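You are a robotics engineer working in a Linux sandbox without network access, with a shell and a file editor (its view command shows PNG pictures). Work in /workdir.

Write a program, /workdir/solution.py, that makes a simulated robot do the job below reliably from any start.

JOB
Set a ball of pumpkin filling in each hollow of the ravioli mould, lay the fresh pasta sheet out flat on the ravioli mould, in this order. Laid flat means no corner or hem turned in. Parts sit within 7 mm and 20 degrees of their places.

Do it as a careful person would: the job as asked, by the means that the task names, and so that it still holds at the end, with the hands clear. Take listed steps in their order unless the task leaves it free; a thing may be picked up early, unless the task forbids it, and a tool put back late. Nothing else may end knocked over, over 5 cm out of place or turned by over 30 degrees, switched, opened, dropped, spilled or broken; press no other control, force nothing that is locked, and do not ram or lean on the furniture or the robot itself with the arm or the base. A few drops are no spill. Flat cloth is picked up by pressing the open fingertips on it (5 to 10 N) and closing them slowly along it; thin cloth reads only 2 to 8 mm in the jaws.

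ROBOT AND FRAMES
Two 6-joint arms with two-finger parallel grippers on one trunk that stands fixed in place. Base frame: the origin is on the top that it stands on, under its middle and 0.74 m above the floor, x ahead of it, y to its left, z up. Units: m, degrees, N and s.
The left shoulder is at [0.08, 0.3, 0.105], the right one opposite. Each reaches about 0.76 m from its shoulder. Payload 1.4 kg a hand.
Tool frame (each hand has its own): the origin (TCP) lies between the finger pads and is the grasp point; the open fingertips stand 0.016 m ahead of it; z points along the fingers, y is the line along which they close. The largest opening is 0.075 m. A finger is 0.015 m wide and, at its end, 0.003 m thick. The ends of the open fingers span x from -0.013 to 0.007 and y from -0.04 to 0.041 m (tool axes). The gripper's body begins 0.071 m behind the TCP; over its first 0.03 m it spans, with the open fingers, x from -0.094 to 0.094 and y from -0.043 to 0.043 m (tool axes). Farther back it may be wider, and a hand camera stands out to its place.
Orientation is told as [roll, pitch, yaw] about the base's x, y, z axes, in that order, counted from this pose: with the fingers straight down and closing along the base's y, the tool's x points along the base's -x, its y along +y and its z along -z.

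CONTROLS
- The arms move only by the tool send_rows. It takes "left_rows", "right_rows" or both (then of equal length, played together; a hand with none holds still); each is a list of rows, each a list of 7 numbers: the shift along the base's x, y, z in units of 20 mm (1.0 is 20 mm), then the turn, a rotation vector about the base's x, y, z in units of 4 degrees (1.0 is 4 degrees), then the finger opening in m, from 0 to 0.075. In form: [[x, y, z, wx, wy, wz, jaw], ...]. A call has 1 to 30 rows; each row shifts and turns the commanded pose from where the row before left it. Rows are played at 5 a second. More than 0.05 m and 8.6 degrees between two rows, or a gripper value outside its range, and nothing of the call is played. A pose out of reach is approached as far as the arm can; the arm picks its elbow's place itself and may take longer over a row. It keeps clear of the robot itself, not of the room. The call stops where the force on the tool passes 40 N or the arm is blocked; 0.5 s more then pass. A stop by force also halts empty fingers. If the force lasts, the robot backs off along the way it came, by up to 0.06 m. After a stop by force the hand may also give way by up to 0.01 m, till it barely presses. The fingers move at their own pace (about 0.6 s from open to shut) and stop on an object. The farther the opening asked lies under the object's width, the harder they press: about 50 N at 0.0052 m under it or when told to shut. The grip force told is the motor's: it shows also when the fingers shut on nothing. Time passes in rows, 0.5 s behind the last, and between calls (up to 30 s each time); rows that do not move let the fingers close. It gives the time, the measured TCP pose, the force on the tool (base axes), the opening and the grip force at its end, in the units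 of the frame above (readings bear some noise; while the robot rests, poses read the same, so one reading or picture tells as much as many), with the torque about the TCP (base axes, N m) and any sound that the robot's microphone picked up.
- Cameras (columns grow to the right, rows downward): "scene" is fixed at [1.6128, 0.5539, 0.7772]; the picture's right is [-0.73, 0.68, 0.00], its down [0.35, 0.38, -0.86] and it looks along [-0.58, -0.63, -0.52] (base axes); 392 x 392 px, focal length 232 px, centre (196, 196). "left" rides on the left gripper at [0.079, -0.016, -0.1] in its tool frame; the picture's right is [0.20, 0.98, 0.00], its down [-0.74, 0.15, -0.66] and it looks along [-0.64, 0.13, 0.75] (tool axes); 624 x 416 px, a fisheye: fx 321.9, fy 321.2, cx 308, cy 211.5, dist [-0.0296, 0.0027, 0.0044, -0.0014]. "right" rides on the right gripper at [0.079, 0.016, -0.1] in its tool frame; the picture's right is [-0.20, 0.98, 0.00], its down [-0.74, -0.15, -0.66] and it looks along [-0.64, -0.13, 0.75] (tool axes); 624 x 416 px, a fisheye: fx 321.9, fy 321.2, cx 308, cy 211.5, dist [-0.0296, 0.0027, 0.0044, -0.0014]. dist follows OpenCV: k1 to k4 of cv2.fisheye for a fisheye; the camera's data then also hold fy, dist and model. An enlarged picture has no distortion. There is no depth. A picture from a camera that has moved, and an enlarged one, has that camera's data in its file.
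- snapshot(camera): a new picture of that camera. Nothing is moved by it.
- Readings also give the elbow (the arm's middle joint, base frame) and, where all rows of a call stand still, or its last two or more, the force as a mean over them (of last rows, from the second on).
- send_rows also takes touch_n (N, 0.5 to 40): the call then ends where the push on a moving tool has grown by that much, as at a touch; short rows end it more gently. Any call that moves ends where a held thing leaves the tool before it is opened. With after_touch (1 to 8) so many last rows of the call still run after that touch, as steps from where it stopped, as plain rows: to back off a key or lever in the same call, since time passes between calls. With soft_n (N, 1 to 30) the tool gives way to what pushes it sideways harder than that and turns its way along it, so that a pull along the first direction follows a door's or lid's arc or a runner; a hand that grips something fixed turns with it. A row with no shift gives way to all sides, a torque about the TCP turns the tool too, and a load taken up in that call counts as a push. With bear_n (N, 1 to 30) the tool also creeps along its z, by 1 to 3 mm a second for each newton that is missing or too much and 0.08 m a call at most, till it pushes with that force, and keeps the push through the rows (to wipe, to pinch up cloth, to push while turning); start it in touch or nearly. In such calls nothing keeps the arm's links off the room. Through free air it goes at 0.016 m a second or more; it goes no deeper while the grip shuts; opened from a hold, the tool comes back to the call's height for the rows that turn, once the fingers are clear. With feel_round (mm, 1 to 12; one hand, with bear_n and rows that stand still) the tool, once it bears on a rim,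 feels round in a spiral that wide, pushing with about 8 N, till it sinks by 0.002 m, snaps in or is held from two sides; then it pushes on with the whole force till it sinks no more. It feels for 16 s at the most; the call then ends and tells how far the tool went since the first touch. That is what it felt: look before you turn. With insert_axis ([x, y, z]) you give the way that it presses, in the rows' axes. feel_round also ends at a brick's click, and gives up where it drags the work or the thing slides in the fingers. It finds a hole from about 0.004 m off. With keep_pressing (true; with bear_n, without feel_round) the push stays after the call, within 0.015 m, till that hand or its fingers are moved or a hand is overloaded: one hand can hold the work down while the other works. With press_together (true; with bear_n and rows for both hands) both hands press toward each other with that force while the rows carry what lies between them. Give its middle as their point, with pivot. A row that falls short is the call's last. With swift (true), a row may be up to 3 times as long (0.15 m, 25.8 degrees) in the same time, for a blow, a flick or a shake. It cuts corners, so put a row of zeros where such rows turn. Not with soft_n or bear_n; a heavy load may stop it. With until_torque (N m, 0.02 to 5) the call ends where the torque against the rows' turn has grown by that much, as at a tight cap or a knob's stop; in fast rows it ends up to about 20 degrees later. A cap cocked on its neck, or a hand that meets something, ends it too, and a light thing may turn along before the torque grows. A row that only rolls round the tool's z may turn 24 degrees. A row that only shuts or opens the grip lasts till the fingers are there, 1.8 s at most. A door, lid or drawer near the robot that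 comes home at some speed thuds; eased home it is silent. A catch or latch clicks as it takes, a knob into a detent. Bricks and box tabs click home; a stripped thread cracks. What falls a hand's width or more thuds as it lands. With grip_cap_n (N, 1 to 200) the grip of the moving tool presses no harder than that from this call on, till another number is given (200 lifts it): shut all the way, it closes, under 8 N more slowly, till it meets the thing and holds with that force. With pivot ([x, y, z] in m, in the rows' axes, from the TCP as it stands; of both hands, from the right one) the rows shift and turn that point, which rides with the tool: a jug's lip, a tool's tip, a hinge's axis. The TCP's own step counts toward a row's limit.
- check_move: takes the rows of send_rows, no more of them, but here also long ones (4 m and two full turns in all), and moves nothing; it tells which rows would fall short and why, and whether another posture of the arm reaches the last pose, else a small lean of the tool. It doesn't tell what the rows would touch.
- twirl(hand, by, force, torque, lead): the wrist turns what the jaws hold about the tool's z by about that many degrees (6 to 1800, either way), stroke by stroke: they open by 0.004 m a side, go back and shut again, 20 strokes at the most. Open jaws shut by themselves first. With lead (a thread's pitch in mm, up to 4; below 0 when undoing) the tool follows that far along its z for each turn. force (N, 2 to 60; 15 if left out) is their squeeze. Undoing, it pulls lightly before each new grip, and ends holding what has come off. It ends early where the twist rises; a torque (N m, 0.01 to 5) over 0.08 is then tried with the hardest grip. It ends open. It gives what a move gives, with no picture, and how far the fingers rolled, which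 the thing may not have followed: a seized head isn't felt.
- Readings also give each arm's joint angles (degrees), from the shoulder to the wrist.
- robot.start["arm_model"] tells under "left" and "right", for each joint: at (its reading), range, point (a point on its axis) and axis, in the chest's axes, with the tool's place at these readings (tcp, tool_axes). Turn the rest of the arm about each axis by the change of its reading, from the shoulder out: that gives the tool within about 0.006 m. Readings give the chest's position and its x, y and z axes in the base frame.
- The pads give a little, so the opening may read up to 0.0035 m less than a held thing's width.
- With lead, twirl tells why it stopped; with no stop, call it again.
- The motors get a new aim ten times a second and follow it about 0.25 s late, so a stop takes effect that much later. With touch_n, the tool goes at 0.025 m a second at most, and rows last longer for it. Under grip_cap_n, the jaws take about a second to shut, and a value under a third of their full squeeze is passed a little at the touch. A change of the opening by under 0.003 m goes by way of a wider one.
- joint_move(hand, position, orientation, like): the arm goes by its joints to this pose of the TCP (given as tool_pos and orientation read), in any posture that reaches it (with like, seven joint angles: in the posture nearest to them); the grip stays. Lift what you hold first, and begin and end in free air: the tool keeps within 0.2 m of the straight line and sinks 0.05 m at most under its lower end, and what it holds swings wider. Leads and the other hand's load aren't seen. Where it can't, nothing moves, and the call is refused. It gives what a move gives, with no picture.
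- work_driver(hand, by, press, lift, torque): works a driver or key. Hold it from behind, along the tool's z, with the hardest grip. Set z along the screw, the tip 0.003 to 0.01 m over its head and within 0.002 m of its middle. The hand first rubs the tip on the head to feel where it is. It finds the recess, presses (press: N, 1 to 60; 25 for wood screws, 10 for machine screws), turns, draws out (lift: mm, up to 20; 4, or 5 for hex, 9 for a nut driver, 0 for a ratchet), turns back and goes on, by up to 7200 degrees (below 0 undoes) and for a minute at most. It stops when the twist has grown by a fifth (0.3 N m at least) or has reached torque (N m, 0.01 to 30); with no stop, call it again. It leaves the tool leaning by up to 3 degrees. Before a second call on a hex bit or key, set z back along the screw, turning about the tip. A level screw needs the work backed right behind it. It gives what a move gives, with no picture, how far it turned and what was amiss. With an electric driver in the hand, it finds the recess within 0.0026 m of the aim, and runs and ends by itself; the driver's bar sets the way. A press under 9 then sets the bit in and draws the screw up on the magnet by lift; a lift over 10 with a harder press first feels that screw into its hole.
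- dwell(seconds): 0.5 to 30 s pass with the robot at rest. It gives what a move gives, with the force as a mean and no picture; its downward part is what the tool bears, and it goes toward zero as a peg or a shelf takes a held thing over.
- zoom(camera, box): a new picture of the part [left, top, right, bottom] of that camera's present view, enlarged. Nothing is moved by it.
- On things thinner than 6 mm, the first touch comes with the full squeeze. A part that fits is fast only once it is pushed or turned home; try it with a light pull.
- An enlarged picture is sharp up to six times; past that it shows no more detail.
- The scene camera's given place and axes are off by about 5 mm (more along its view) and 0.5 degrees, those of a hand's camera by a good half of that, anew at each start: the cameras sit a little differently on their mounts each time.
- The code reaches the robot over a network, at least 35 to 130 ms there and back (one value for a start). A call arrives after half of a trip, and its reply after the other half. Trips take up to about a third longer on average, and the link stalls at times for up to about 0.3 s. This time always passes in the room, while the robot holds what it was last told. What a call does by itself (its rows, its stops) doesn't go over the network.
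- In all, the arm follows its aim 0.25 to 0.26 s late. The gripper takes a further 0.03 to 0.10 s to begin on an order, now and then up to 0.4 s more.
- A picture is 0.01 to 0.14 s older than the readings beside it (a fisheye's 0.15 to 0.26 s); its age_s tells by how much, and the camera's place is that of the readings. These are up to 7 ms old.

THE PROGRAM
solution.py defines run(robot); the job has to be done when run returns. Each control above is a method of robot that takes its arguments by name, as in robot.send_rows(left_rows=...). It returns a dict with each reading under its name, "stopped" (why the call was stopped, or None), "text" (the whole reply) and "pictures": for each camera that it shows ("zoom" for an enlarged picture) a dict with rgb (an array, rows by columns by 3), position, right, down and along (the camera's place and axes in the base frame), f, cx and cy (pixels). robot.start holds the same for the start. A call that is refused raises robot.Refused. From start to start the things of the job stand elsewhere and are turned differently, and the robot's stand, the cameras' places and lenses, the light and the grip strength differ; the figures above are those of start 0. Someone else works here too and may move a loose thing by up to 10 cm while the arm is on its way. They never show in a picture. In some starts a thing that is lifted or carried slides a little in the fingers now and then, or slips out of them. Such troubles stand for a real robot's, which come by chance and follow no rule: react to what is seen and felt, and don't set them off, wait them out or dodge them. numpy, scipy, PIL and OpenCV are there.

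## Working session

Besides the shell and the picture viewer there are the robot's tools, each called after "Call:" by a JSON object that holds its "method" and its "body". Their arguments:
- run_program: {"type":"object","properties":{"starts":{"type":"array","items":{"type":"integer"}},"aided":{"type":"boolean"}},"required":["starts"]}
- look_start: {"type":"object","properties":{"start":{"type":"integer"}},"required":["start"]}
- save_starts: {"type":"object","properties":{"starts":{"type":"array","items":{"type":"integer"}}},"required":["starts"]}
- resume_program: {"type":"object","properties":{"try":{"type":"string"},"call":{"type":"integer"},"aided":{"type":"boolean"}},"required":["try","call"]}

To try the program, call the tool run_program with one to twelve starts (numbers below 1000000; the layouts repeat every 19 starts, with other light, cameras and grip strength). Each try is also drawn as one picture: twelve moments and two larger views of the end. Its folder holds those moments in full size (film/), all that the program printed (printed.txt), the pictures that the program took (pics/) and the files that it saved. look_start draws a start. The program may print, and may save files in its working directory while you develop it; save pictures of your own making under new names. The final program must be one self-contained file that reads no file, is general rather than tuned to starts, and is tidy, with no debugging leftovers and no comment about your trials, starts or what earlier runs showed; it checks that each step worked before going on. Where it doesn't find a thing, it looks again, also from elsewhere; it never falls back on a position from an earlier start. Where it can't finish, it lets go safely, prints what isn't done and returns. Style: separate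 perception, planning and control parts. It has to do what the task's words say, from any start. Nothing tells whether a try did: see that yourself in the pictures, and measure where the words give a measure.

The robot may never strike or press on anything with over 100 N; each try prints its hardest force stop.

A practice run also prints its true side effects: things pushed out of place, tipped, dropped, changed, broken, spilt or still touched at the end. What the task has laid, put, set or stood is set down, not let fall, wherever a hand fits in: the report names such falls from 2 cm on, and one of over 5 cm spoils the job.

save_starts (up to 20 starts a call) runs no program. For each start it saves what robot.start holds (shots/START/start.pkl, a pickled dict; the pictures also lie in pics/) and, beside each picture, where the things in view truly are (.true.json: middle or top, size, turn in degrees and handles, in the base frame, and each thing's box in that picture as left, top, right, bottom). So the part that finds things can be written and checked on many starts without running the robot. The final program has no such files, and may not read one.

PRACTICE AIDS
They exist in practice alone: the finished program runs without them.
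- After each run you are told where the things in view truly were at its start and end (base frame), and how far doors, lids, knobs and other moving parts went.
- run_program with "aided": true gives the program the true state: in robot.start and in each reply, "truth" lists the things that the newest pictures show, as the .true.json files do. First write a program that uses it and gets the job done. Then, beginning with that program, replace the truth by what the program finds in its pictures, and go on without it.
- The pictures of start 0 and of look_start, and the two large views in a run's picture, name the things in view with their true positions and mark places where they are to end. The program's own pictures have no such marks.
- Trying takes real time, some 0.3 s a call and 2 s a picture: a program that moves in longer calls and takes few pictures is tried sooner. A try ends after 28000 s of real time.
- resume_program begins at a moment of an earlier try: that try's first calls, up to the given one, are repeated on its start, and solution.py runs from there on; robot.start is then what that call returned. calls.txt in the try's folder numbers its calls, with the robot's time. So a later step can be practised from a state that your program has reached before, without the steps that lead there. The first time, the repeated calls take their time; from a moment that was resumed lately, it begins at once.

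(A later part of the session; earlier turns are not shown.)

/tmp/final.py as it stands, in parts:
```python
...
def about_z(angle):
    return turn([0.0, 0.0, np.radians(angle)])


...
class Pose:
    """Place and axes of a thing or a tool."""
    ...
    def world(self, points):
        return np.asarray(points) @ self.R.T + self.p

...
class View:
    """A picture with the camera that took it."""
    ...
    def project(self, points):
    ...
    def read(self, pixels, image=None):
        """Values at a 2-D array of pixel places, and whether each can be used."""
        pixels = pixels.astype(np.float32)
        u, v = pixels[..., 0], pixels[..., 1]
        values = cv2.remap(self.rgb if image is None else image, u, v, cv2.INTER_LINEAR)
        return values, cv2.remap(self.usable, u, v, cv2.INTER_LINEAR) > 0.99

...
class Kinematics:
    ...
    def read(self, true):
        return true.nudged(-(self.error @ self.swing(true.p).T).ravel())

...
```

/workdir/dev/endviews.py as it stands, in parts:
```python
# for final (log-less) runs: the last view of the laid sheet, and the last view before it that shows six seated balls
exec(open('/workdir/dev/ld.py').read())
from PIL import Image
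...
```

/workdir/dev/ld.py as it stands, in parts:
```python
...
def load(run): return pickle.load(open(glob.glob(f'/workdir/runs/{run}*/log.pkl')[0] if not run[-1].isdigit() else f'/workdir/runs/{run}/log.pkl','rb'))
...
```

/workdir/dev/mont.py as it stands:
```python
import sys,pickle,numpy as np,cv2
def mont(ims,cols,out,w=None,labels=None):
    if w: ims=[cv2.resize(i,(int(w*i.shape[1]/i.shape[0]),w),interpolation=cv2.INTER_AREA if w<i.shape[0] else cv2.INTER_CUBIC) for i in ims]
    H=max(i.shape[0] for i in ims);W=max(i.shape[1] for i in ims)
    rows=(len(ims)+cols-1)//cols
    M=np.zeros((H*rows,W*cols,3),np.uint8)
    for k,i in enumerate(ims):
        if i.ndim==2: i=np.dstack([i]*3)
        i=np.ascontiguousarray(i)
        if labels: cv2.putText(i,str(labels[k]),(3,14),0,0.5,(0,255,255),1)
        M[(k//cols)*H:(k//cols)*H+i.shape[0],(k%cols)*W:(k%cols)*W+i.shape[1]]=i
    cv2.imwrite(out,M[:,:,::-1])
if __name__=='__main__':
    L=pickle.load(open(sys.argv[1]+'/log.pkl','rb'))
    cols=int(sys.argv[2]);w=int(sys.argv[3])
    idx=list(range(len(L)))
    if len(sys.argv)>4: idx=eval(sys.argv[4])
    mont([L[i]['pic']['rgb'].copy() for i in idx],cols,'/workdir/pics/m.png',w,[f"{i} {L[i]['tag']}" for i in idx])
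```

View /workdir/pics/m.png

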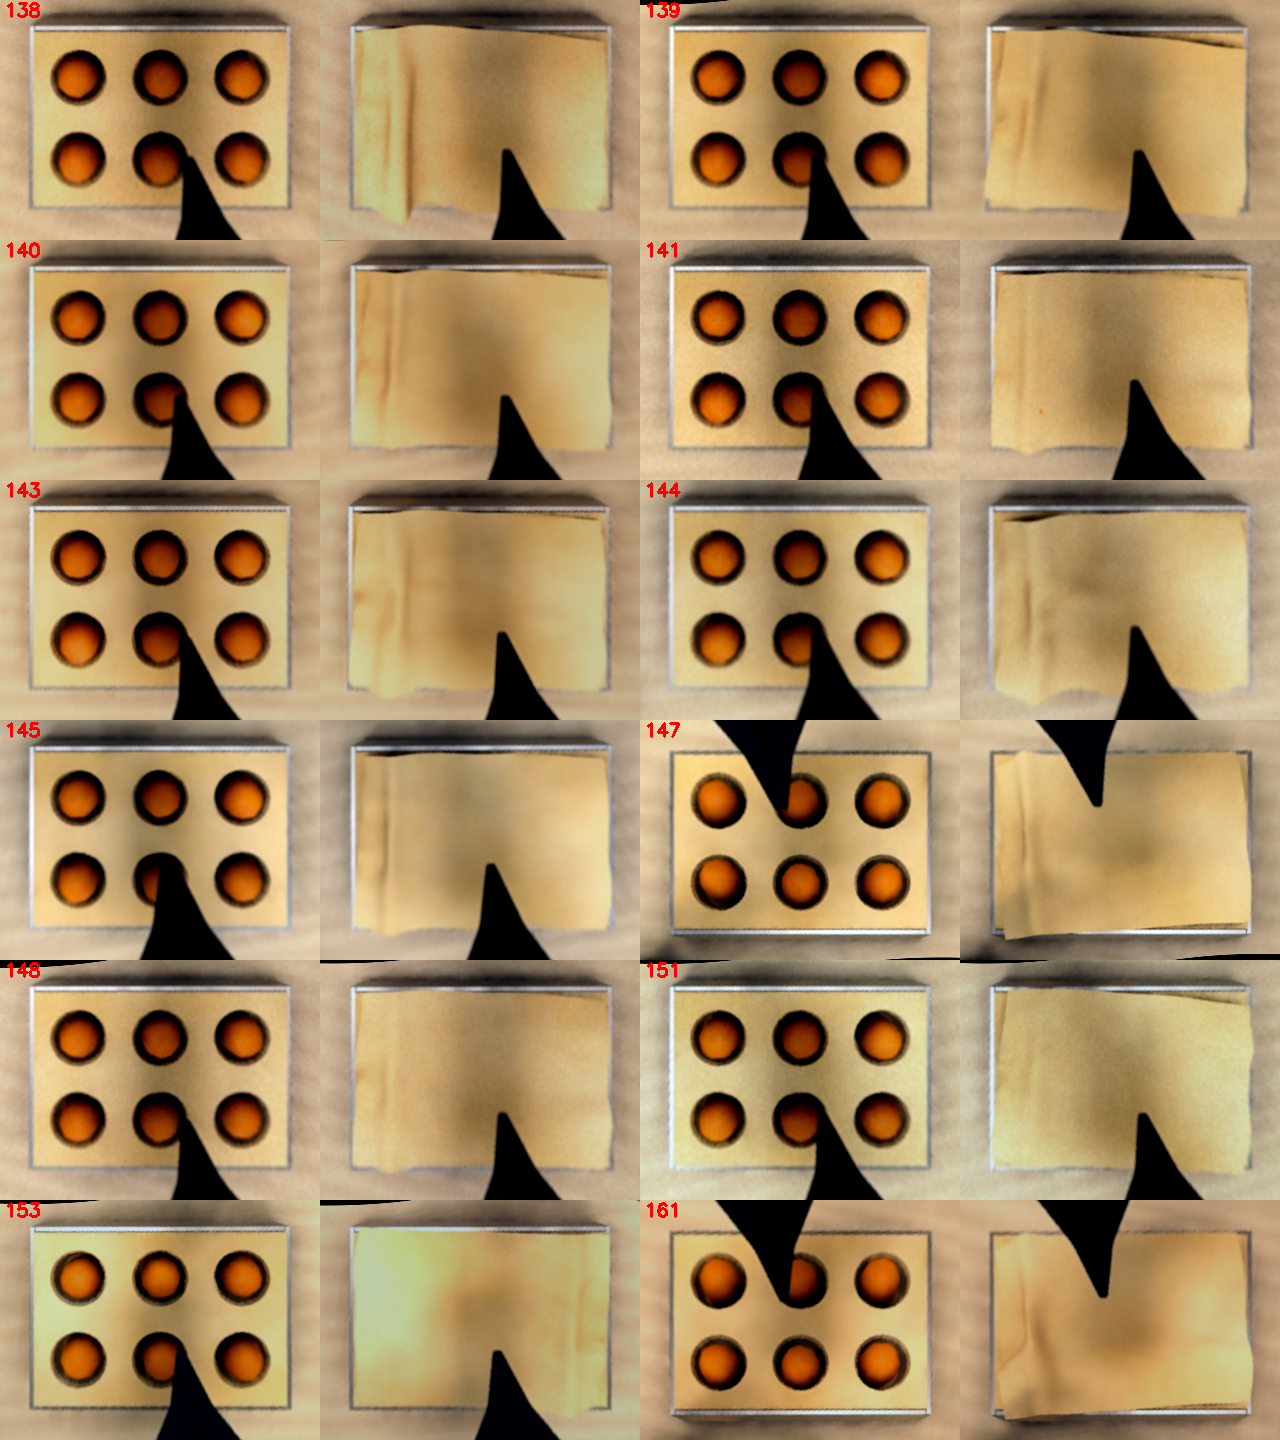

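Call:
{"method": "run_program", "body": {"starts": [1003,2417,5150,7788,9021,13579,24680,31416,57721,141421,271828,866025]}}

```text
start 1003: the program ran to its end; ended at 432 s after 378 calls; force stops 0; side effects: none; picture: runs/064_start1003/film.png
truly, at the start (base frame, m): ravioli mould middle [0.395, 0.079, 0.013], turned 60.0 degrees; pumpkin filling ball middle [0.164, -0.217, 0.018], turned 50.0 degrees; pumpkin filling ball middle [0.211, -0.164, 0.018], turned 3.0 degrees; pumpkin filling ball middle [0.261, -0.12, 0.018], turned -118.0 degrees; pumpkin filling ball middle [0.115, -0.16, 0.018], turned -51.0 degrees; pumpkin filling ball middle [0.158, -0.114, 0.018], turned -172.0 degrees; pumpkin filling ball middle [0.207, -0.07, 0.018], turned 42.0 degrees; fresh pasta sheet middle [0.597, 0.287, 0.021], its own corners [[0.573, 0.177, 0.001], [0.707, 0.313, 0.002], [0.618, 0.395, 0.029], [0.489, 0.265, 0.022]], 96% lying open; ravioli mould top [0.395, 0.079, 0.026], turned 60.0 degrees; pasta board middle [0.599, 0.339, 0.014], turned 36.0 degrees; white platter middle [0.187, -0.141, 0.006], turned 45.0 degrees
truly, at the end (base frame, m): ravioli mould middle [0.395, 0.08, 0.013], turned 60.0 degrees; pumpkin filling ball middle [0.452, 0.118, 0.021], turned 104.0 degrees; pumpkin filling ball middle [0.423, 0.064, 0.021], turned -87.0 degrees; pumpkin filling ball middle [0.4, 0.148, 0.021], turned -19.0 degrees; pumpkin filling ball middle [0.368, 0.094, 0.021], turned 79.0 degrees; fresh pasta sheet middle [0.395, 0.082, 0.032], its own corners [[0.407, -0.031, 0.027], [0.497, 0.133, 0.027], [0.383, 0.192, 0.027], [0.298, 0.035, 0.027]], 100% lying open; ravioli mould top [0.395, 0.08, 0.026], turned 60.0 degrees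; white platter middle [0.187, -0.141, 0.006], turned 45.0 degrees

start 2417: the program ran to its end; ended at 284 s after 264 calls; force stops 0; side effects: none; picture: runs/064_start2417/film.png
truly, at the start (base frame, m): ravioli mould middle [0.391, 0.091, 0.013], turned 53.0 degrees; pumpkin filling ball middle [0.254, -0.114, 0.018], turned -119.0 degrees; fresh pasta sheet middle [0.597, 0.287, 0.025], its own corners [[0.572, 0.177, 0.009], [0.704, 0.313, 0.001], [0.617, 0.396, 0.029], [0.487, 0.266, 0.029]], 99% lying open; ravioli mould top [0.391, 0.091, 0.026], turned 53.0 degrees; pasta board middle [0.569, 0.286, 0.014], turned 49.0 degrees; white platter middle [0.18, -0.133, 0.006], turned 43.0 degrees
truly, at the end (base frame, m): ravioli mould middle [0.391, 0.091, 0.013], turned 53.0 degrees; pumpkin filling ball middle [0.455, 0.121, 0.021], turned 104.0 degrees; pumpkin filling ball middle [0.38, 0.022, 0.021], turned 32.0 degrees; pumpkin filling ball middle [0.403, 0.159, 0.021], turned -72.0 degrees; pumpkin filling ball middle [0.416, 0.071, 0.021], turned -31.0 degrees; pumpkin filling ball middle [0.329, 0.06, 0.021], turned -138.0 degrees; pumpkin filling ball middle [0.366, 0.11, 0.021], turned 76.0 degrees; fresh pasta sheet middle [0.391, 0.091, 0.032], its own corners [[0.389, -0.024, 0.027], [0.498, 0.129, 0.027], [0.392, 0.201, 0.027], [0.287, 0.053, 0.027]], 100% lying open; ravioli mould top [0.391, 0.091, 0.026], turned 53.0 degrees; white platter middle [0.18, -0.133, 0.006], turned 43.0 degrees

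start 5150: the program ran to its end; ended at 355 s after 342 calls; force stops 0; side effects: none; picture: runs/064_start5150/film.png
truly, at the start (base frame, m): ravioli mould middle [0.206, 0.22, 0.013], turned -95.0 degrees; pumpkin filling ball middle [0.104, 0.591, 0.018], turned -90.0 degrees; pumpkin filling ball middle [0.102, 0.52, 0.018], turned -137.0 degrees; pumpkin filling ball middle [0.092, 0.455, 0.018], turned 102.0 degrees; pumpkin filling ball middle [0.178, 0.579, 0.018], turned 169.0 degrees; pumpkin filling ball middle [0.175, 0.516, 0.018], turned 48.0 degrees; pumpkin filling ball middle [0.165, 0.45, 0.018], turned -98.0 degrees; fresh pasta sheet middle [0.131, -0.076, 0.016], its own corners [[0.069, 0.018, 0.001], [0.07, -0.172, 0.001], [0.191, -0.166, 0.029], [0.191, 0.018, 0.032]], 95% lying open; ravioli mould top [0.206, 0.22, 0.026], turned -95.0 degrees; pasta board middle [0.187, -0.112, 0.014], turned -109.0 degrees; white platter middle [0.136, 0.518, 0.006], turned -95.0 degrees
truly, at the end (base frame, m): ravioli mould middle [0.206, 0.22, 0.013], turned -95.0 degrees; pumpkin filling ball middle [0.235, 0.219, 0.021], turned 162.0 degrees; pumpkin filling ball middle [0.18, 0.285, 0.021], turned 14.0 degrees; pumpkin filling ball middle [0.231, 0.156, 0.021], turned 58.0 degrees; pumpkin filling ball middle [0.243, 0.28, 0.021], turned -25.0 degrees; pumpkin filling ball middle [0.174, 0.223, 0.021], turned -162.0 degrees; fresh pasta sheet middle [0.203, 0.216, 0.032], its own corners [[0.142, 0.313, 0.026], [0.134, 0.126, 0.026], [0.262, 0.123, 0.028], [0.269, 0.303, 0.027]], 100% lying open; ravioli mould top [0.206, 0.22, 0.026], turned -95.0 degrees; white platter middle [0.136, 0.518, 0.006], turned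 -95.0 degrees; pasta board middle [0.187, -0.112, 0.014], turned -109.0 degrees

start 7788: the program ran to its end; ended at 306 s after 270 calls; force stops 0; side effects: none; picture: runs/064_start7788/film.png
truly, at the start (base frame, m): ravioli mould middle [0.388, 0.069, 0.013], turned 29.0 degrees; pumpkin filling ball middle [0.155, -0.214, 0.018], turned 49.0 degrees; pumpkin filling ball middle [0.204, -0.162, 0.018], turned 1.0 degrees; pumpkin filling ball middle [0.254, -0.12, 0.018], turned -119.0 degrees; pumpkin filling ball middle [0.108, -0.156, 0.018], turned -52.0 degrees; pumpkin filling ball middle [0.152, -0.111, 0.018], turned -174.0 degrees; pumpkin filling ball middle [0.202, -0.068, 0.018], turned 41.0 degrees; fresh pasta sheet middle [0.597, 0.287, 0.023], its own corners [[0.576, 0.18, 0.001], [0.703, 0.305, 0.004], [0.617, 0.395, 0.024], [0.487, 0.265, 0.029]], 99% lying open; ravioli mould top [0.388, 0.069, 0.026], turned 29.0 degrees; pasta board middle [0.558, 0.304, 0.014], turned 14.0 degrees; white platter middle [0.18, -0.138, 0.006], turned 43.0 degrees
truly, at the end (base frame, m): ravioli mould middle [0.388, 0.069, 0.013], turned 29.0 degrees; pumpkin filling ball middle [0.456, 0.073, 0.021], turned 98.0 degrees; pumpkin filling ball middle [0.404, 0.041, 0.021], turned 37.0 degrees; pumpkin filling ball middle [0.428, 0.126, 0.021], turned -79.0 degrees; pumpkin filling ball middle [0.35, 0.01, 0.021], turned 18.0 degrees; pumpkin filling ball middle [0.318, 0.065, 0.021], turned 67.0 degrees; fresh pasta sheet middle [0.386, 0.069, 0.033], its own corners [[0.338, -0.032, 0.027], [0.499, 0.062, 0.027], [0.429, 0.169, 0.027], [0.28, 0.071, 0.035]], 98% lying open; ravioli mould top [0.388, 0.069, 0.026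], turned 29.0 degrees; white platter middle [0.18, -0.138, 0.006], turned 43.0 degrees

start 9021: the program ran to its end; ended at 350 s after 305 calls; force stops 0; side effects: none; picture: runs/064_start9021/film.png
truly, at the start (base frame, m): ravioli mould middle [0.395, 0.079, 0.013], turned 60.0 degrees; pumpkin filling ball middle [0.164, -0.217, 0.018], turned 50.0 degrees; pumpkin filling ball middle [0.211, -0.164, 0.018], turned 3.0 degrees; pumpkin filling ball middle [0.261, -0.12, 0.018], turned -118.0 degrees; pumpkin filling ball middle [0.115, -0.16, 0.018], turned -51.0 degrees; pumpkin filling ball middle [0.158, -0.114, 0.018], turned -172.0 degrees; pumpkin filling ball middle [0.207, -0.07, 0.018], turned 42.0 degrees; fresh pasta sheet middle [0.597, 0.287, 0.021], its own corners [[0.573, 0.177, 0.001], [0.707, 0.313, 0.002], [0.618, 0.395, 0.029], [0.489, 0.265, 0.022]], 96% lying open; ravioli mould top [0.395, 0.079, 0.026], turned 60.0 degrees; pasta board middle [0.599, 0.339, 0.014], turned 36.0 degrees; white platter middle [0.187, -0.141, 0.006], turned 45.0 degrees
truly, at the end (base frame, m): ravioli mould middle [0.395, 0.079, 0.013], turned 60.0 degrees; pumpkin filling ball middle [0.453, 0.116, 0.021], turned 104.0 degrees; pumpkin filling ball middle [0.398, 0.147, 0.021], turned -21.0 degrees; fresh pasta sheet middle [0.393, 0.078, 0.032], its own corners [[0.402, -0.037, 0.027], [0.496, 0.127, 0.027], [0.384, 0.188, 0.027], [0.295, 0.028, 0.027]], 100% lying open; ravioli mould top [0.395, 0.079, 0.026], turned 60.0 degrees; white platter middle [0.187, -0.141, 0.006], turned 45.0 degrees

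start 13579: the program ran to its end; ended at 234 s after 205 calls; force stops 0; side effects: none; picture: runs/064_start13579/film.png
truly, at the start (base frame, m): ravioli mould middle [0.401, 0.094, 0.013], turned 39.0 degrees; pumpkin filling ball middle [0.262, -0.127, 0.018], turned -120.0 degrees; pumpkin filling ball middle [0.114, -0.16, 0.018], turned -54.0 degrees; pumpkin filling ball middle [0.159, -0.116, 0.018], turned -175.0 degrees; pumpkin filling ball middle [0.211, -0.074, 0.018], turned 40.0 degrees; fresh pasta sheet middle [0.598, 0.286, 0.026], its own corners [[0.577, 0.172, 0.029], [0.711, 0.307, 0.028], [0.62, 0.394, 0.016], [0.494, 0.261, 0.003]], 98% lying open; ravioli mould top [0.401, 0.094, 0.026], turned 39.0 degrees; pasta board middle [0.595, 0.254, 0.014], turned 50.0 degrees; white platter middle [0.187, -0.143, 0.006], turned 42.0 degrees
truly, at the end (base frame, m): ravioli mould middle [0.401, 0.094, 0.013], turned 39.0 degrees; pumpkin filling ball middle [0.468, 0.11, 0.021], turned 101.0 degrees; pumpkin filling ball middle [0.422, 0.069, 0.021], turned 40.0 degrees; pumpkin filling ball middle [0.431, 0.157, 0.021], turned 9.0 degrees; pumpkin filling ball middle [0.383, 0.117, 0.021], turned -129.0 degrees; fresh pasta sheet middle [0.402, 0.091, 0.032], its own corners [[0.36, -0.015, 0.026], [0.516, 0.092, 0.025], [0.44, 0.195, 0.03], [0.292, 0.089, 0.027]], 100% lying open; ravioli mould top [0.401, 0.094, 0.026], turned 39.0 degrees; white platter middle [0.187, -0.143, 0.006], turned 42.0 degrees

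start 24680: the program ran to its end; ended at 373 s after 391 calls; force stops 0; side effects: none; picture: runs/064_start24680/film.png
truly, at the start (base frame, m): ravioli mould middle [0.409, 0.084, 0.013], turned 26.0 degrees; pumpkin filling ball middle [0.261, -0.126, 0.018], turned -123.0 degrees; fresh pasta sheet middle [0.598, 0.286, 0.026], its own corners [[0.577, 0.175, 0.017], [0.707, 0.308, 0.013], [0.617, 0.396, 0.029], [0.494, 0.265, 0.001]], 99% lying open; ravioli mould top [0.409, 0.084, 0.026], turned 26.0 degrees; pasta board middle [0.619, 0.306, 0.014], turned 68.0 degrees; white platter middle [0.186, -0.14, 0.006], turned 39.0 degrees
truly, at the end (base frame, m): ravioli mould middle [0.409, 0.084, 0.013], turned 26.0 degrees; pumpkin filling ball middle [0.477, 0.082, 0.021], turned 96.0 degrees; pumpkin filling ball middle [0.423, 0.056, 0.021], turned 38.0 degrees; pumpkin filling ball middle [0.452, 0.138, 0.021], turned -79.0 degrees; pumpkin filling ball middle [0.365, 0.029, 0.021], turned 17.0 degrees; pumpkin filling ball middle [0.397, 0.111, 0.021], turned -133.0 degrees; pumpkin filling ball middle [0.342, 0.086, 0.021], turned 67.0 degrees; fresh pasta sheet middle [0.407, 0.085, 0.032], its own corners [[0.35, -0.015, 0.027], [0.52, 0.068, 0.027], [0.462, 0.181, 0.027], [0.297, 0.1, 0.027]], 100% lying open; ravioli mould top [0.409, 0.084, 0.026], turned 26.0 degrees; white platter middle [0.186, -0.14, 0.006], turned 39.0 degrees

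start 31416: the program ran to its end; ended at 278 s after 256 calls; force stops 0; side effects: none; picture: runs/064_start31416/film.png
truly, at the start (base frame, m): ravioli mould middle [0.213, 0.207, 0.013], turned -80.0 degrees; pumpkin filling ball middle [0.09, 0.589, 0.018], turned -87.0 degrees; pumpkin filling ball middle [0.092, 0.518, 0.018], turned -134.0 degrees; pumpkin filling ball middle [0.085, 0.453, 0.018], turned 105.0 degrees; pumpkin filling ball middle [0.165, 0.581, 0.018], turned 172.0 degrees; pumpkin filling ball middle [0.165, 0.518, 0.018], turned 51.0 degrees; pumpkin filling ball middle [0.159, 0.452, 0.018], turned -95.0 degrees; fresh pasta sheet middle [0.131, -0.075, 0.023], its own corners [[0.07, 0.02, 0.001], [0.072, -0.17, 0.003], [0.193, -0.166, 0.029], [0.193, 0.018, 0.029]], 99% lying open; ravioli mould top [0.213, 0.207, 0.026], turned -80.0 degrees; pasta board middle [0.162, -0.072, 0.014], turned -94.0 degrees; white platter middle [0.126, 0.518, 0.006], turned -92.0 degrees
truly, at the end (base frame, m): ravioli mould middle [0.213, 0.207, 0.013], turned -80.0 degrees; pumpkin filling ball middle [0.232, 0.274, 0.021], turned 136.0 degrees; pumpkin filling ball middle [0.171, 0.262, 0.021], turned 68.0 degrees; pumpkin filling ball middle [0.255, 0.152, 0.021], turned 67.0 degrees; pumpkin filling ball middle [0.244, 0.215, 0.021], turned -38.0 degrees; fresh pasta sheet middle [0.211, 0.205, 0.032], its own corners [[0.129, 0.284, 0.027], [0.167, 0.1, 0.027], [0.292, 0.13, 0.029], [0.254, 0.305, 0.027]], 100% lying open; ravioli mould top [0.213, 0.207, 0.026], turned -80.0 degrees; white platter middle [0.126, 0.518, 0.006], turned -92.0 degrees

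start 57721: the program ran to its end; ended at 434 s after 433 calls; force stops 0; side effects: none; picture: runs/064_start57721/film.png
truly, at the start (base frame, m): ravioli mould middle [0.409, 0.084, 0.013], turned 26.0 degrees; pumpkin filling ball middle [0.261, -0.126, 0.018], turned -123.0 degrees; fresh pasta sheet middle [0.598, 0.286, 0.026], its own corners [[0.577, 0.175, 0.017], [0.707, 0.308, 0.013], [0.617, 0.396, 0.029], [0.494, 0.265, 0.001]], 99% lying open; ravioli mould top [0.409, 0.084, 0.026], turned 26.0 degrees; pasta board middle [0.619, 0.306, 0.014], turned 68.0 degrees; white platter middle [0.186, -0.14, 0.006], turned 39.0 degrees
truly, at the end (base frame, m): ravioli mould middle [0.409, 0.084, 0.013], turned 26.0 degrees; pumpkin filling ball middle [0.479, 0.082, 0.021], turned 96.0 degrees; pumpkin filling ball middle [0.423, 0.056, 0.021], turned 37.0 degrees; pumpkin filling ball middle [0.452, 0.138, 0.021], turned -90.0 degrees; pumpkin filling ball middle [0.365, 0.029, 0.021], turned 16.0 degrees; pumpkin filling ball middle [0.396, 0.111, 0.021], turned -103.0 degrees; pumpkin filling ball middle [0.34, 0.084, 0.021], turned 8.0 degrees; fresh pasta sheet middle [0.41, 0.088, 0.032], its own corners [[0.349, -0.006, 0.027], [0.521, 0.062, 0.027], [0.47, 0.18, 0.027], [0.302, 0.108, 0.027]], 100% lying open; ravioli mould top [0.409, 0.084, 0.026], turned 26.0 degrees; white platter middle [0.186, -0.14, 0.006], turned 39.0 degrees

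start 141421: the program ran to its end; ended at 269 s after 263 calls; force stops 0; side effects: none; picture: runs/064_start141421/film.png
truly, at the start (base frame, m): ravioli mould middle [0.391, 0.091, 0.013], turned 53.0 degrees; pumpkin filling ball middle [0.254, -0.114, 0.018], turned -119.0 degrees; fresh pasta sheet middle [0.597, 0.287, 0.025], its own corners [[0.572, 0.177, 0.009], [0.704, 0.313, 0.001], [0.617, 0.396, 0.029], [0.487, 0.266, 0.029]], 99% lying open; ravioli mould top [0.391, 0.091, 0.026], turned 53.0 degrees; pasta board middle [0.569, 0.286, 0.014], turned 49.0 degrees; white platter middle [0.18, -0.133, 0.006], turned 43.0 degrees; red tape gun middle [0.554, 0.427, -0.216], turned 45.0 degrees
truly, at the end (base frame, m): ravioli mould middle [0.391, 0.091, 0.013], turned 53.0 degrees; pumpkin filling ball middle [0.452, 0.121, 0.021], turned 103.0 degrees; pumpkin filling ball middle [0.379, 0.022, 0.021], turned 32.0 degrees; pumpkin filling ball middle [0.405, 0.158, 0.021], turned -77.0 degrees; pumpkin filling ball middle [0.416, 0.072, 0.021], turned 30.0 degrees; pumpkin filling ball middle [0.328, 0.057, 0.021], turned -139.0 degrees; pumpkin filling ball middle [0.366, 0.109, 0.021], turned 77.0 degrees; fresh pasta sheet middle [0.389, 0.091, 0.032], its own corners [[0.381, -0.023, 0.027], [0.497, 0.126, 0.027], [0.393, 0.201, 0.027], [0.286, 0.055, 0.027]], 100% lying open; ravioli mould top [0.391, 0.091, 0.026], turned 53.0 degrees; white platter middle [0.18, -0.133, 0.006], turned 43.0 degrees

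start 271828: the program ran to its end; ended at 311 s after 294 calls; force stops 0; side effects: none; picture: runs/064_start271828/film.png
truly, at the start (base frame, m): ravioli mould middle [0.192, 0.179, 0.013], turned -86.0 degrees; pumpkin filling ball middle [0.091, 0.585, 0.018], turned -84.0 degrees; pumpkin filling ball middle [0.096, 0.514, 0.018], turned -132.0 degrees; pumpkin filling ball middle [0.092, 0.448, 0.018], turned 108.0 degrees; pumpkin filling ball middle [0.167, 0.58, 0.018], turned 174.0 degrees; pumpkin filling ball middle [0.169, 0.517, 0.018], turned 53.0 degrees; pumpkin filling ball middle [0.166, 0.45, 0.018], turned -93.0 degrees; fresh pasta sheet middle [0.131, -0.075, 0.018], its own corners [[0.069, 0.02, 0.001], [0.071, -0.17, 0.001], [0.192, -0.166, 0.029], [0.191, 0.014, 0.015]], 97% lying open; ravioli mould top [0.192, 0.179, 0.026], turned -86.0 degrees; pasta board middle [0.187, -0.12, 0.014], turned -88.0 degrees; white platter middle [0.13, 0.515, 0.006], turned -90.0 degrees
truly, at the end (base frame, m): ravioli mould middle [0.192, 0.179, 0.013], turned -86.0 degrees; pumpkin filling ball middle [0.165, 0.115, 0.021], turned 129.0 degrees; pumpkin filling ball middle [0.218, 0.243, 0.021], turned 154.0 degrees; pumpkin filling ball middle [0.156, 0.24, 0.021], turned -5.0 degrees; pumpkin filling ball middle [0.227, 0.12, 0.021], turned 55.0 degrees; pumpkin filling ball middle [0.224, 0.181, 0.021], turned -49.0 degrees; pumpkin filling ball middle [0.161, 0.177, 0.021], turned -172.0 degrees; fresh pasta sheet middle [0.191, 0.177, 0.032], its own corners [[0.118, 0.261, 0.027], [0.135, 0.079, 0.027], [0.263, 0.093, 0.027], [0.245, 0.272, 0.027]], 100% lying open; ravioli mould top [0.192, 0.179, 0.026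], turned -86.0 degrees; white platter middle [0.13, 0.515, 0.006], turned -90.0 degrees

start 866025: the program ran to its end; ended at 280 s after 258 calls; force stops 0; side effects: none; picture: runs/064_start866025/film.png
truly, at the start (base frame, m): ravioli mould middle [0.404, 0.093, 0.013], turned 61.0 degrees; pumpkin filling ball middle [0.252, -0.109, 0.018], turned -121.0 degrees; fresh pasta sheet middle [0.598, 0.286, 0.026], its own corners [[0.577, 0.172, 0.026], [0.704, 0.308, 0.001], [0.618, 0.396, 0.029], [0.497, 0.264, 0.001]], 99% lying open; ravioli mould top [0.404, 0.093, 0.026], turned 61.0 degrees; pasta board middle [0.595, 0.302, 0.014], turned 75.0 degrees; white platter middle [0.177, -0.126, 0.006], turned 42.0 degrees
truly, at the end (base frame, m): ravioli mould middle [0.404, 0.093, 0.013], turned 61.0 degrees; pumpkin filling ball middle [0.461, 0.132, 0.021], turned 99.0 degrees; pumpkin filling ball middle [0.403, 0.022, 0.021], turned 34.0 degrees; pumpkin filling ball middle [0.433, 0.077, 0.021], turned -95.0 degrees; pumpkin filling ball middle [0.408, 0.161, 0.021], turned 10.0 degrees; pumpkin filling ball middle [0.346, 0.053, 0.021], turned -140.0 degrees; pumpkin filling ball middle [0.376, 0.107, 0.021], turned 48.0 degrees; fresh pasta sheet middle [0.406, 0.091, 0.032], its own corners [[0.418, -0.017, 0.027], [0.51, 0.136, 0.025], [0.4, 0.201, 0.03], [0.306, 0.047, 0.027]], 99% lying open; ravioli mould top [0.404, 0.093, 0.026], turned 61.0 degrees; white platter middle [0.177, -0.126, 0.006], turned 42.0 degrees
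```

```bash
cd /workdir && cat runs/064_*/printed.txt | head -3; python3 dev/endviews.py 064
```

```text
(no output)
```

View /workdir/pics/m.png

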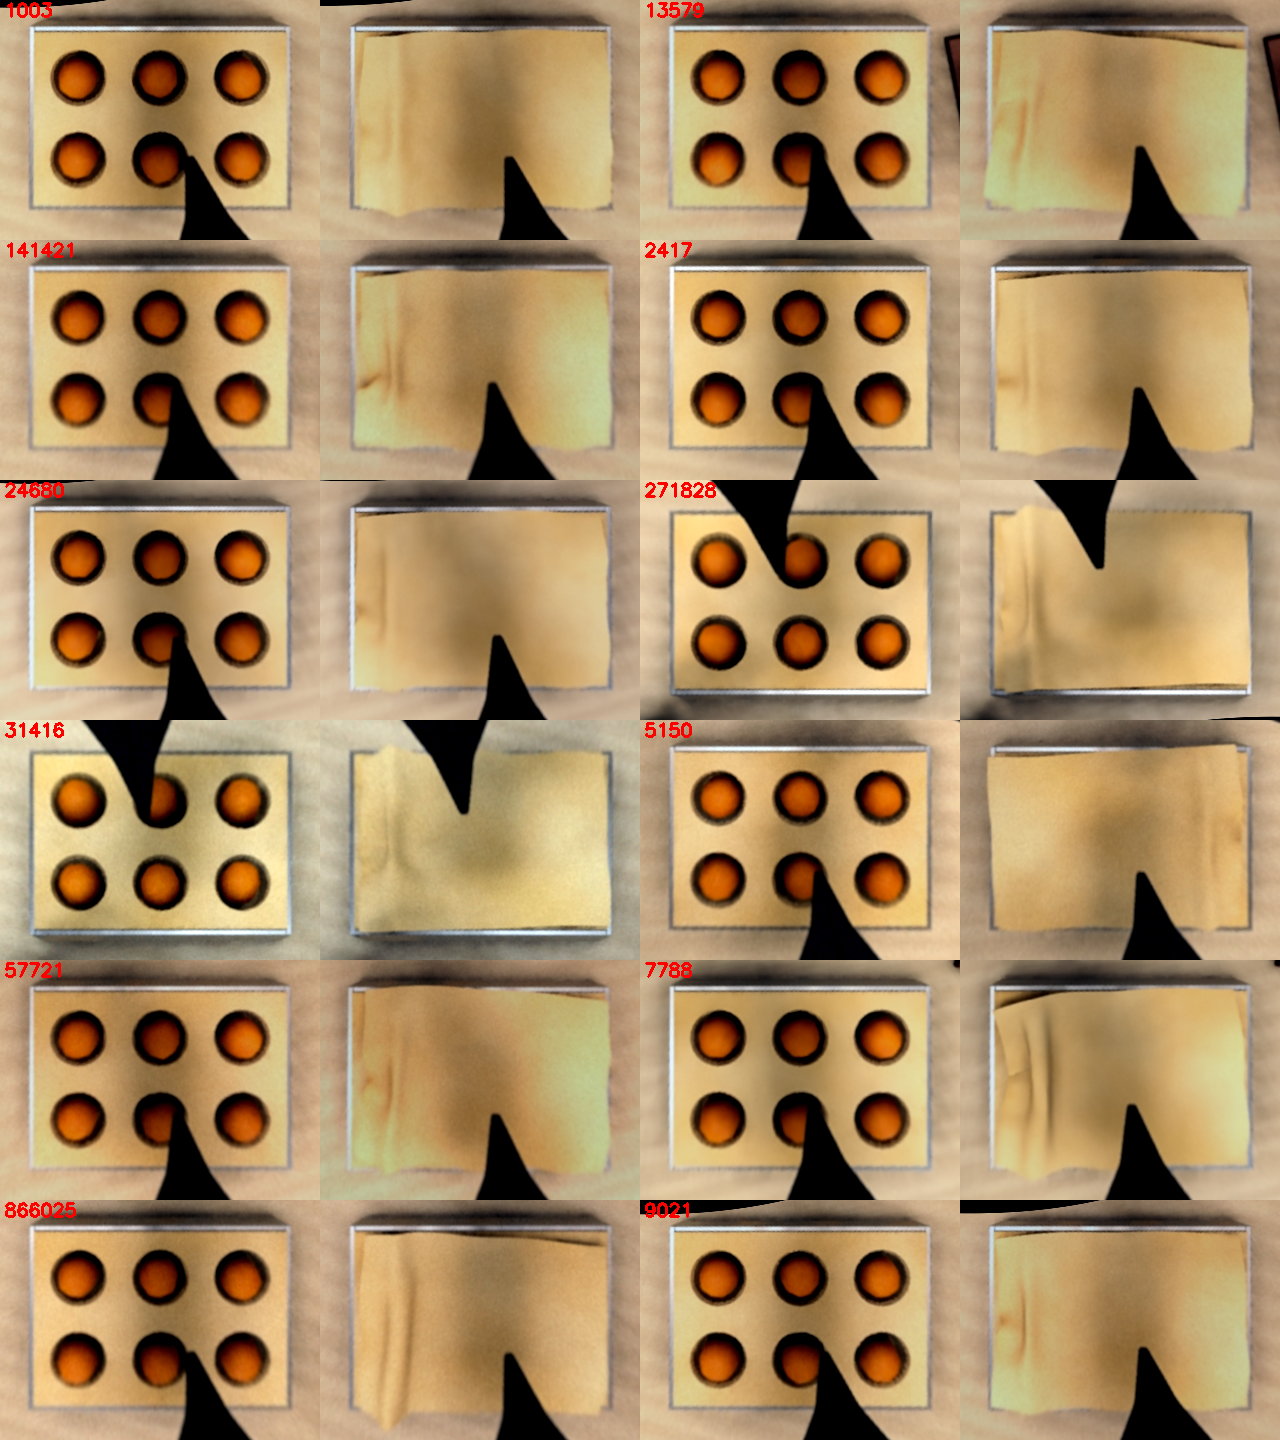

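```bash
cd /workdir && python3 - <<'E'
exec(open('/workdir/dev/ld.py').read())
from PIL import Image
def pic(f):
    d=json.load(open(f));d['rgb']=np.array(Image.open(f[:-5]+'.png').convert('RGB'));return d
fs=sorted(glob.glob('runs/064_start7788/pics/*left.json'));last=View(pic(fs[-1]))
vs=[(f,View(pic(f))) for f in fs[-6:]];vs=[(f,v) for f,v in vs if np.linalg.norm(v.camera.p-last.camera.p)<0.02]
o=[]
for f,v in vs[-3:]:
    x,y=np.meshgrid(np.arange(-0.125,-0.005,0.0003),np.arange(0.09,-0.09,-0.0003));m=Pose(np.array([0.388,0.069,0.026]),about_z(29))
    im=v.read(v.project(m.world(np.dstack([x,y,0*x+0.004]))))[0];im=np.clip((im-0.45*np.median(im,(0,1)))*190/np.median(im[...,0])/0.55,0,255).astype(np.uint8).copy()
    cv2.putText(im,f[-13:],(4,16),0,0.6,(255,0,0),2);o.append(im)
cv2.imwrite('pics/m.png',np.hstack(o)[...,::-1]);print([f[-13:-10] for f,_ in vs])
E
```

```text
['266', '284', '301']
```

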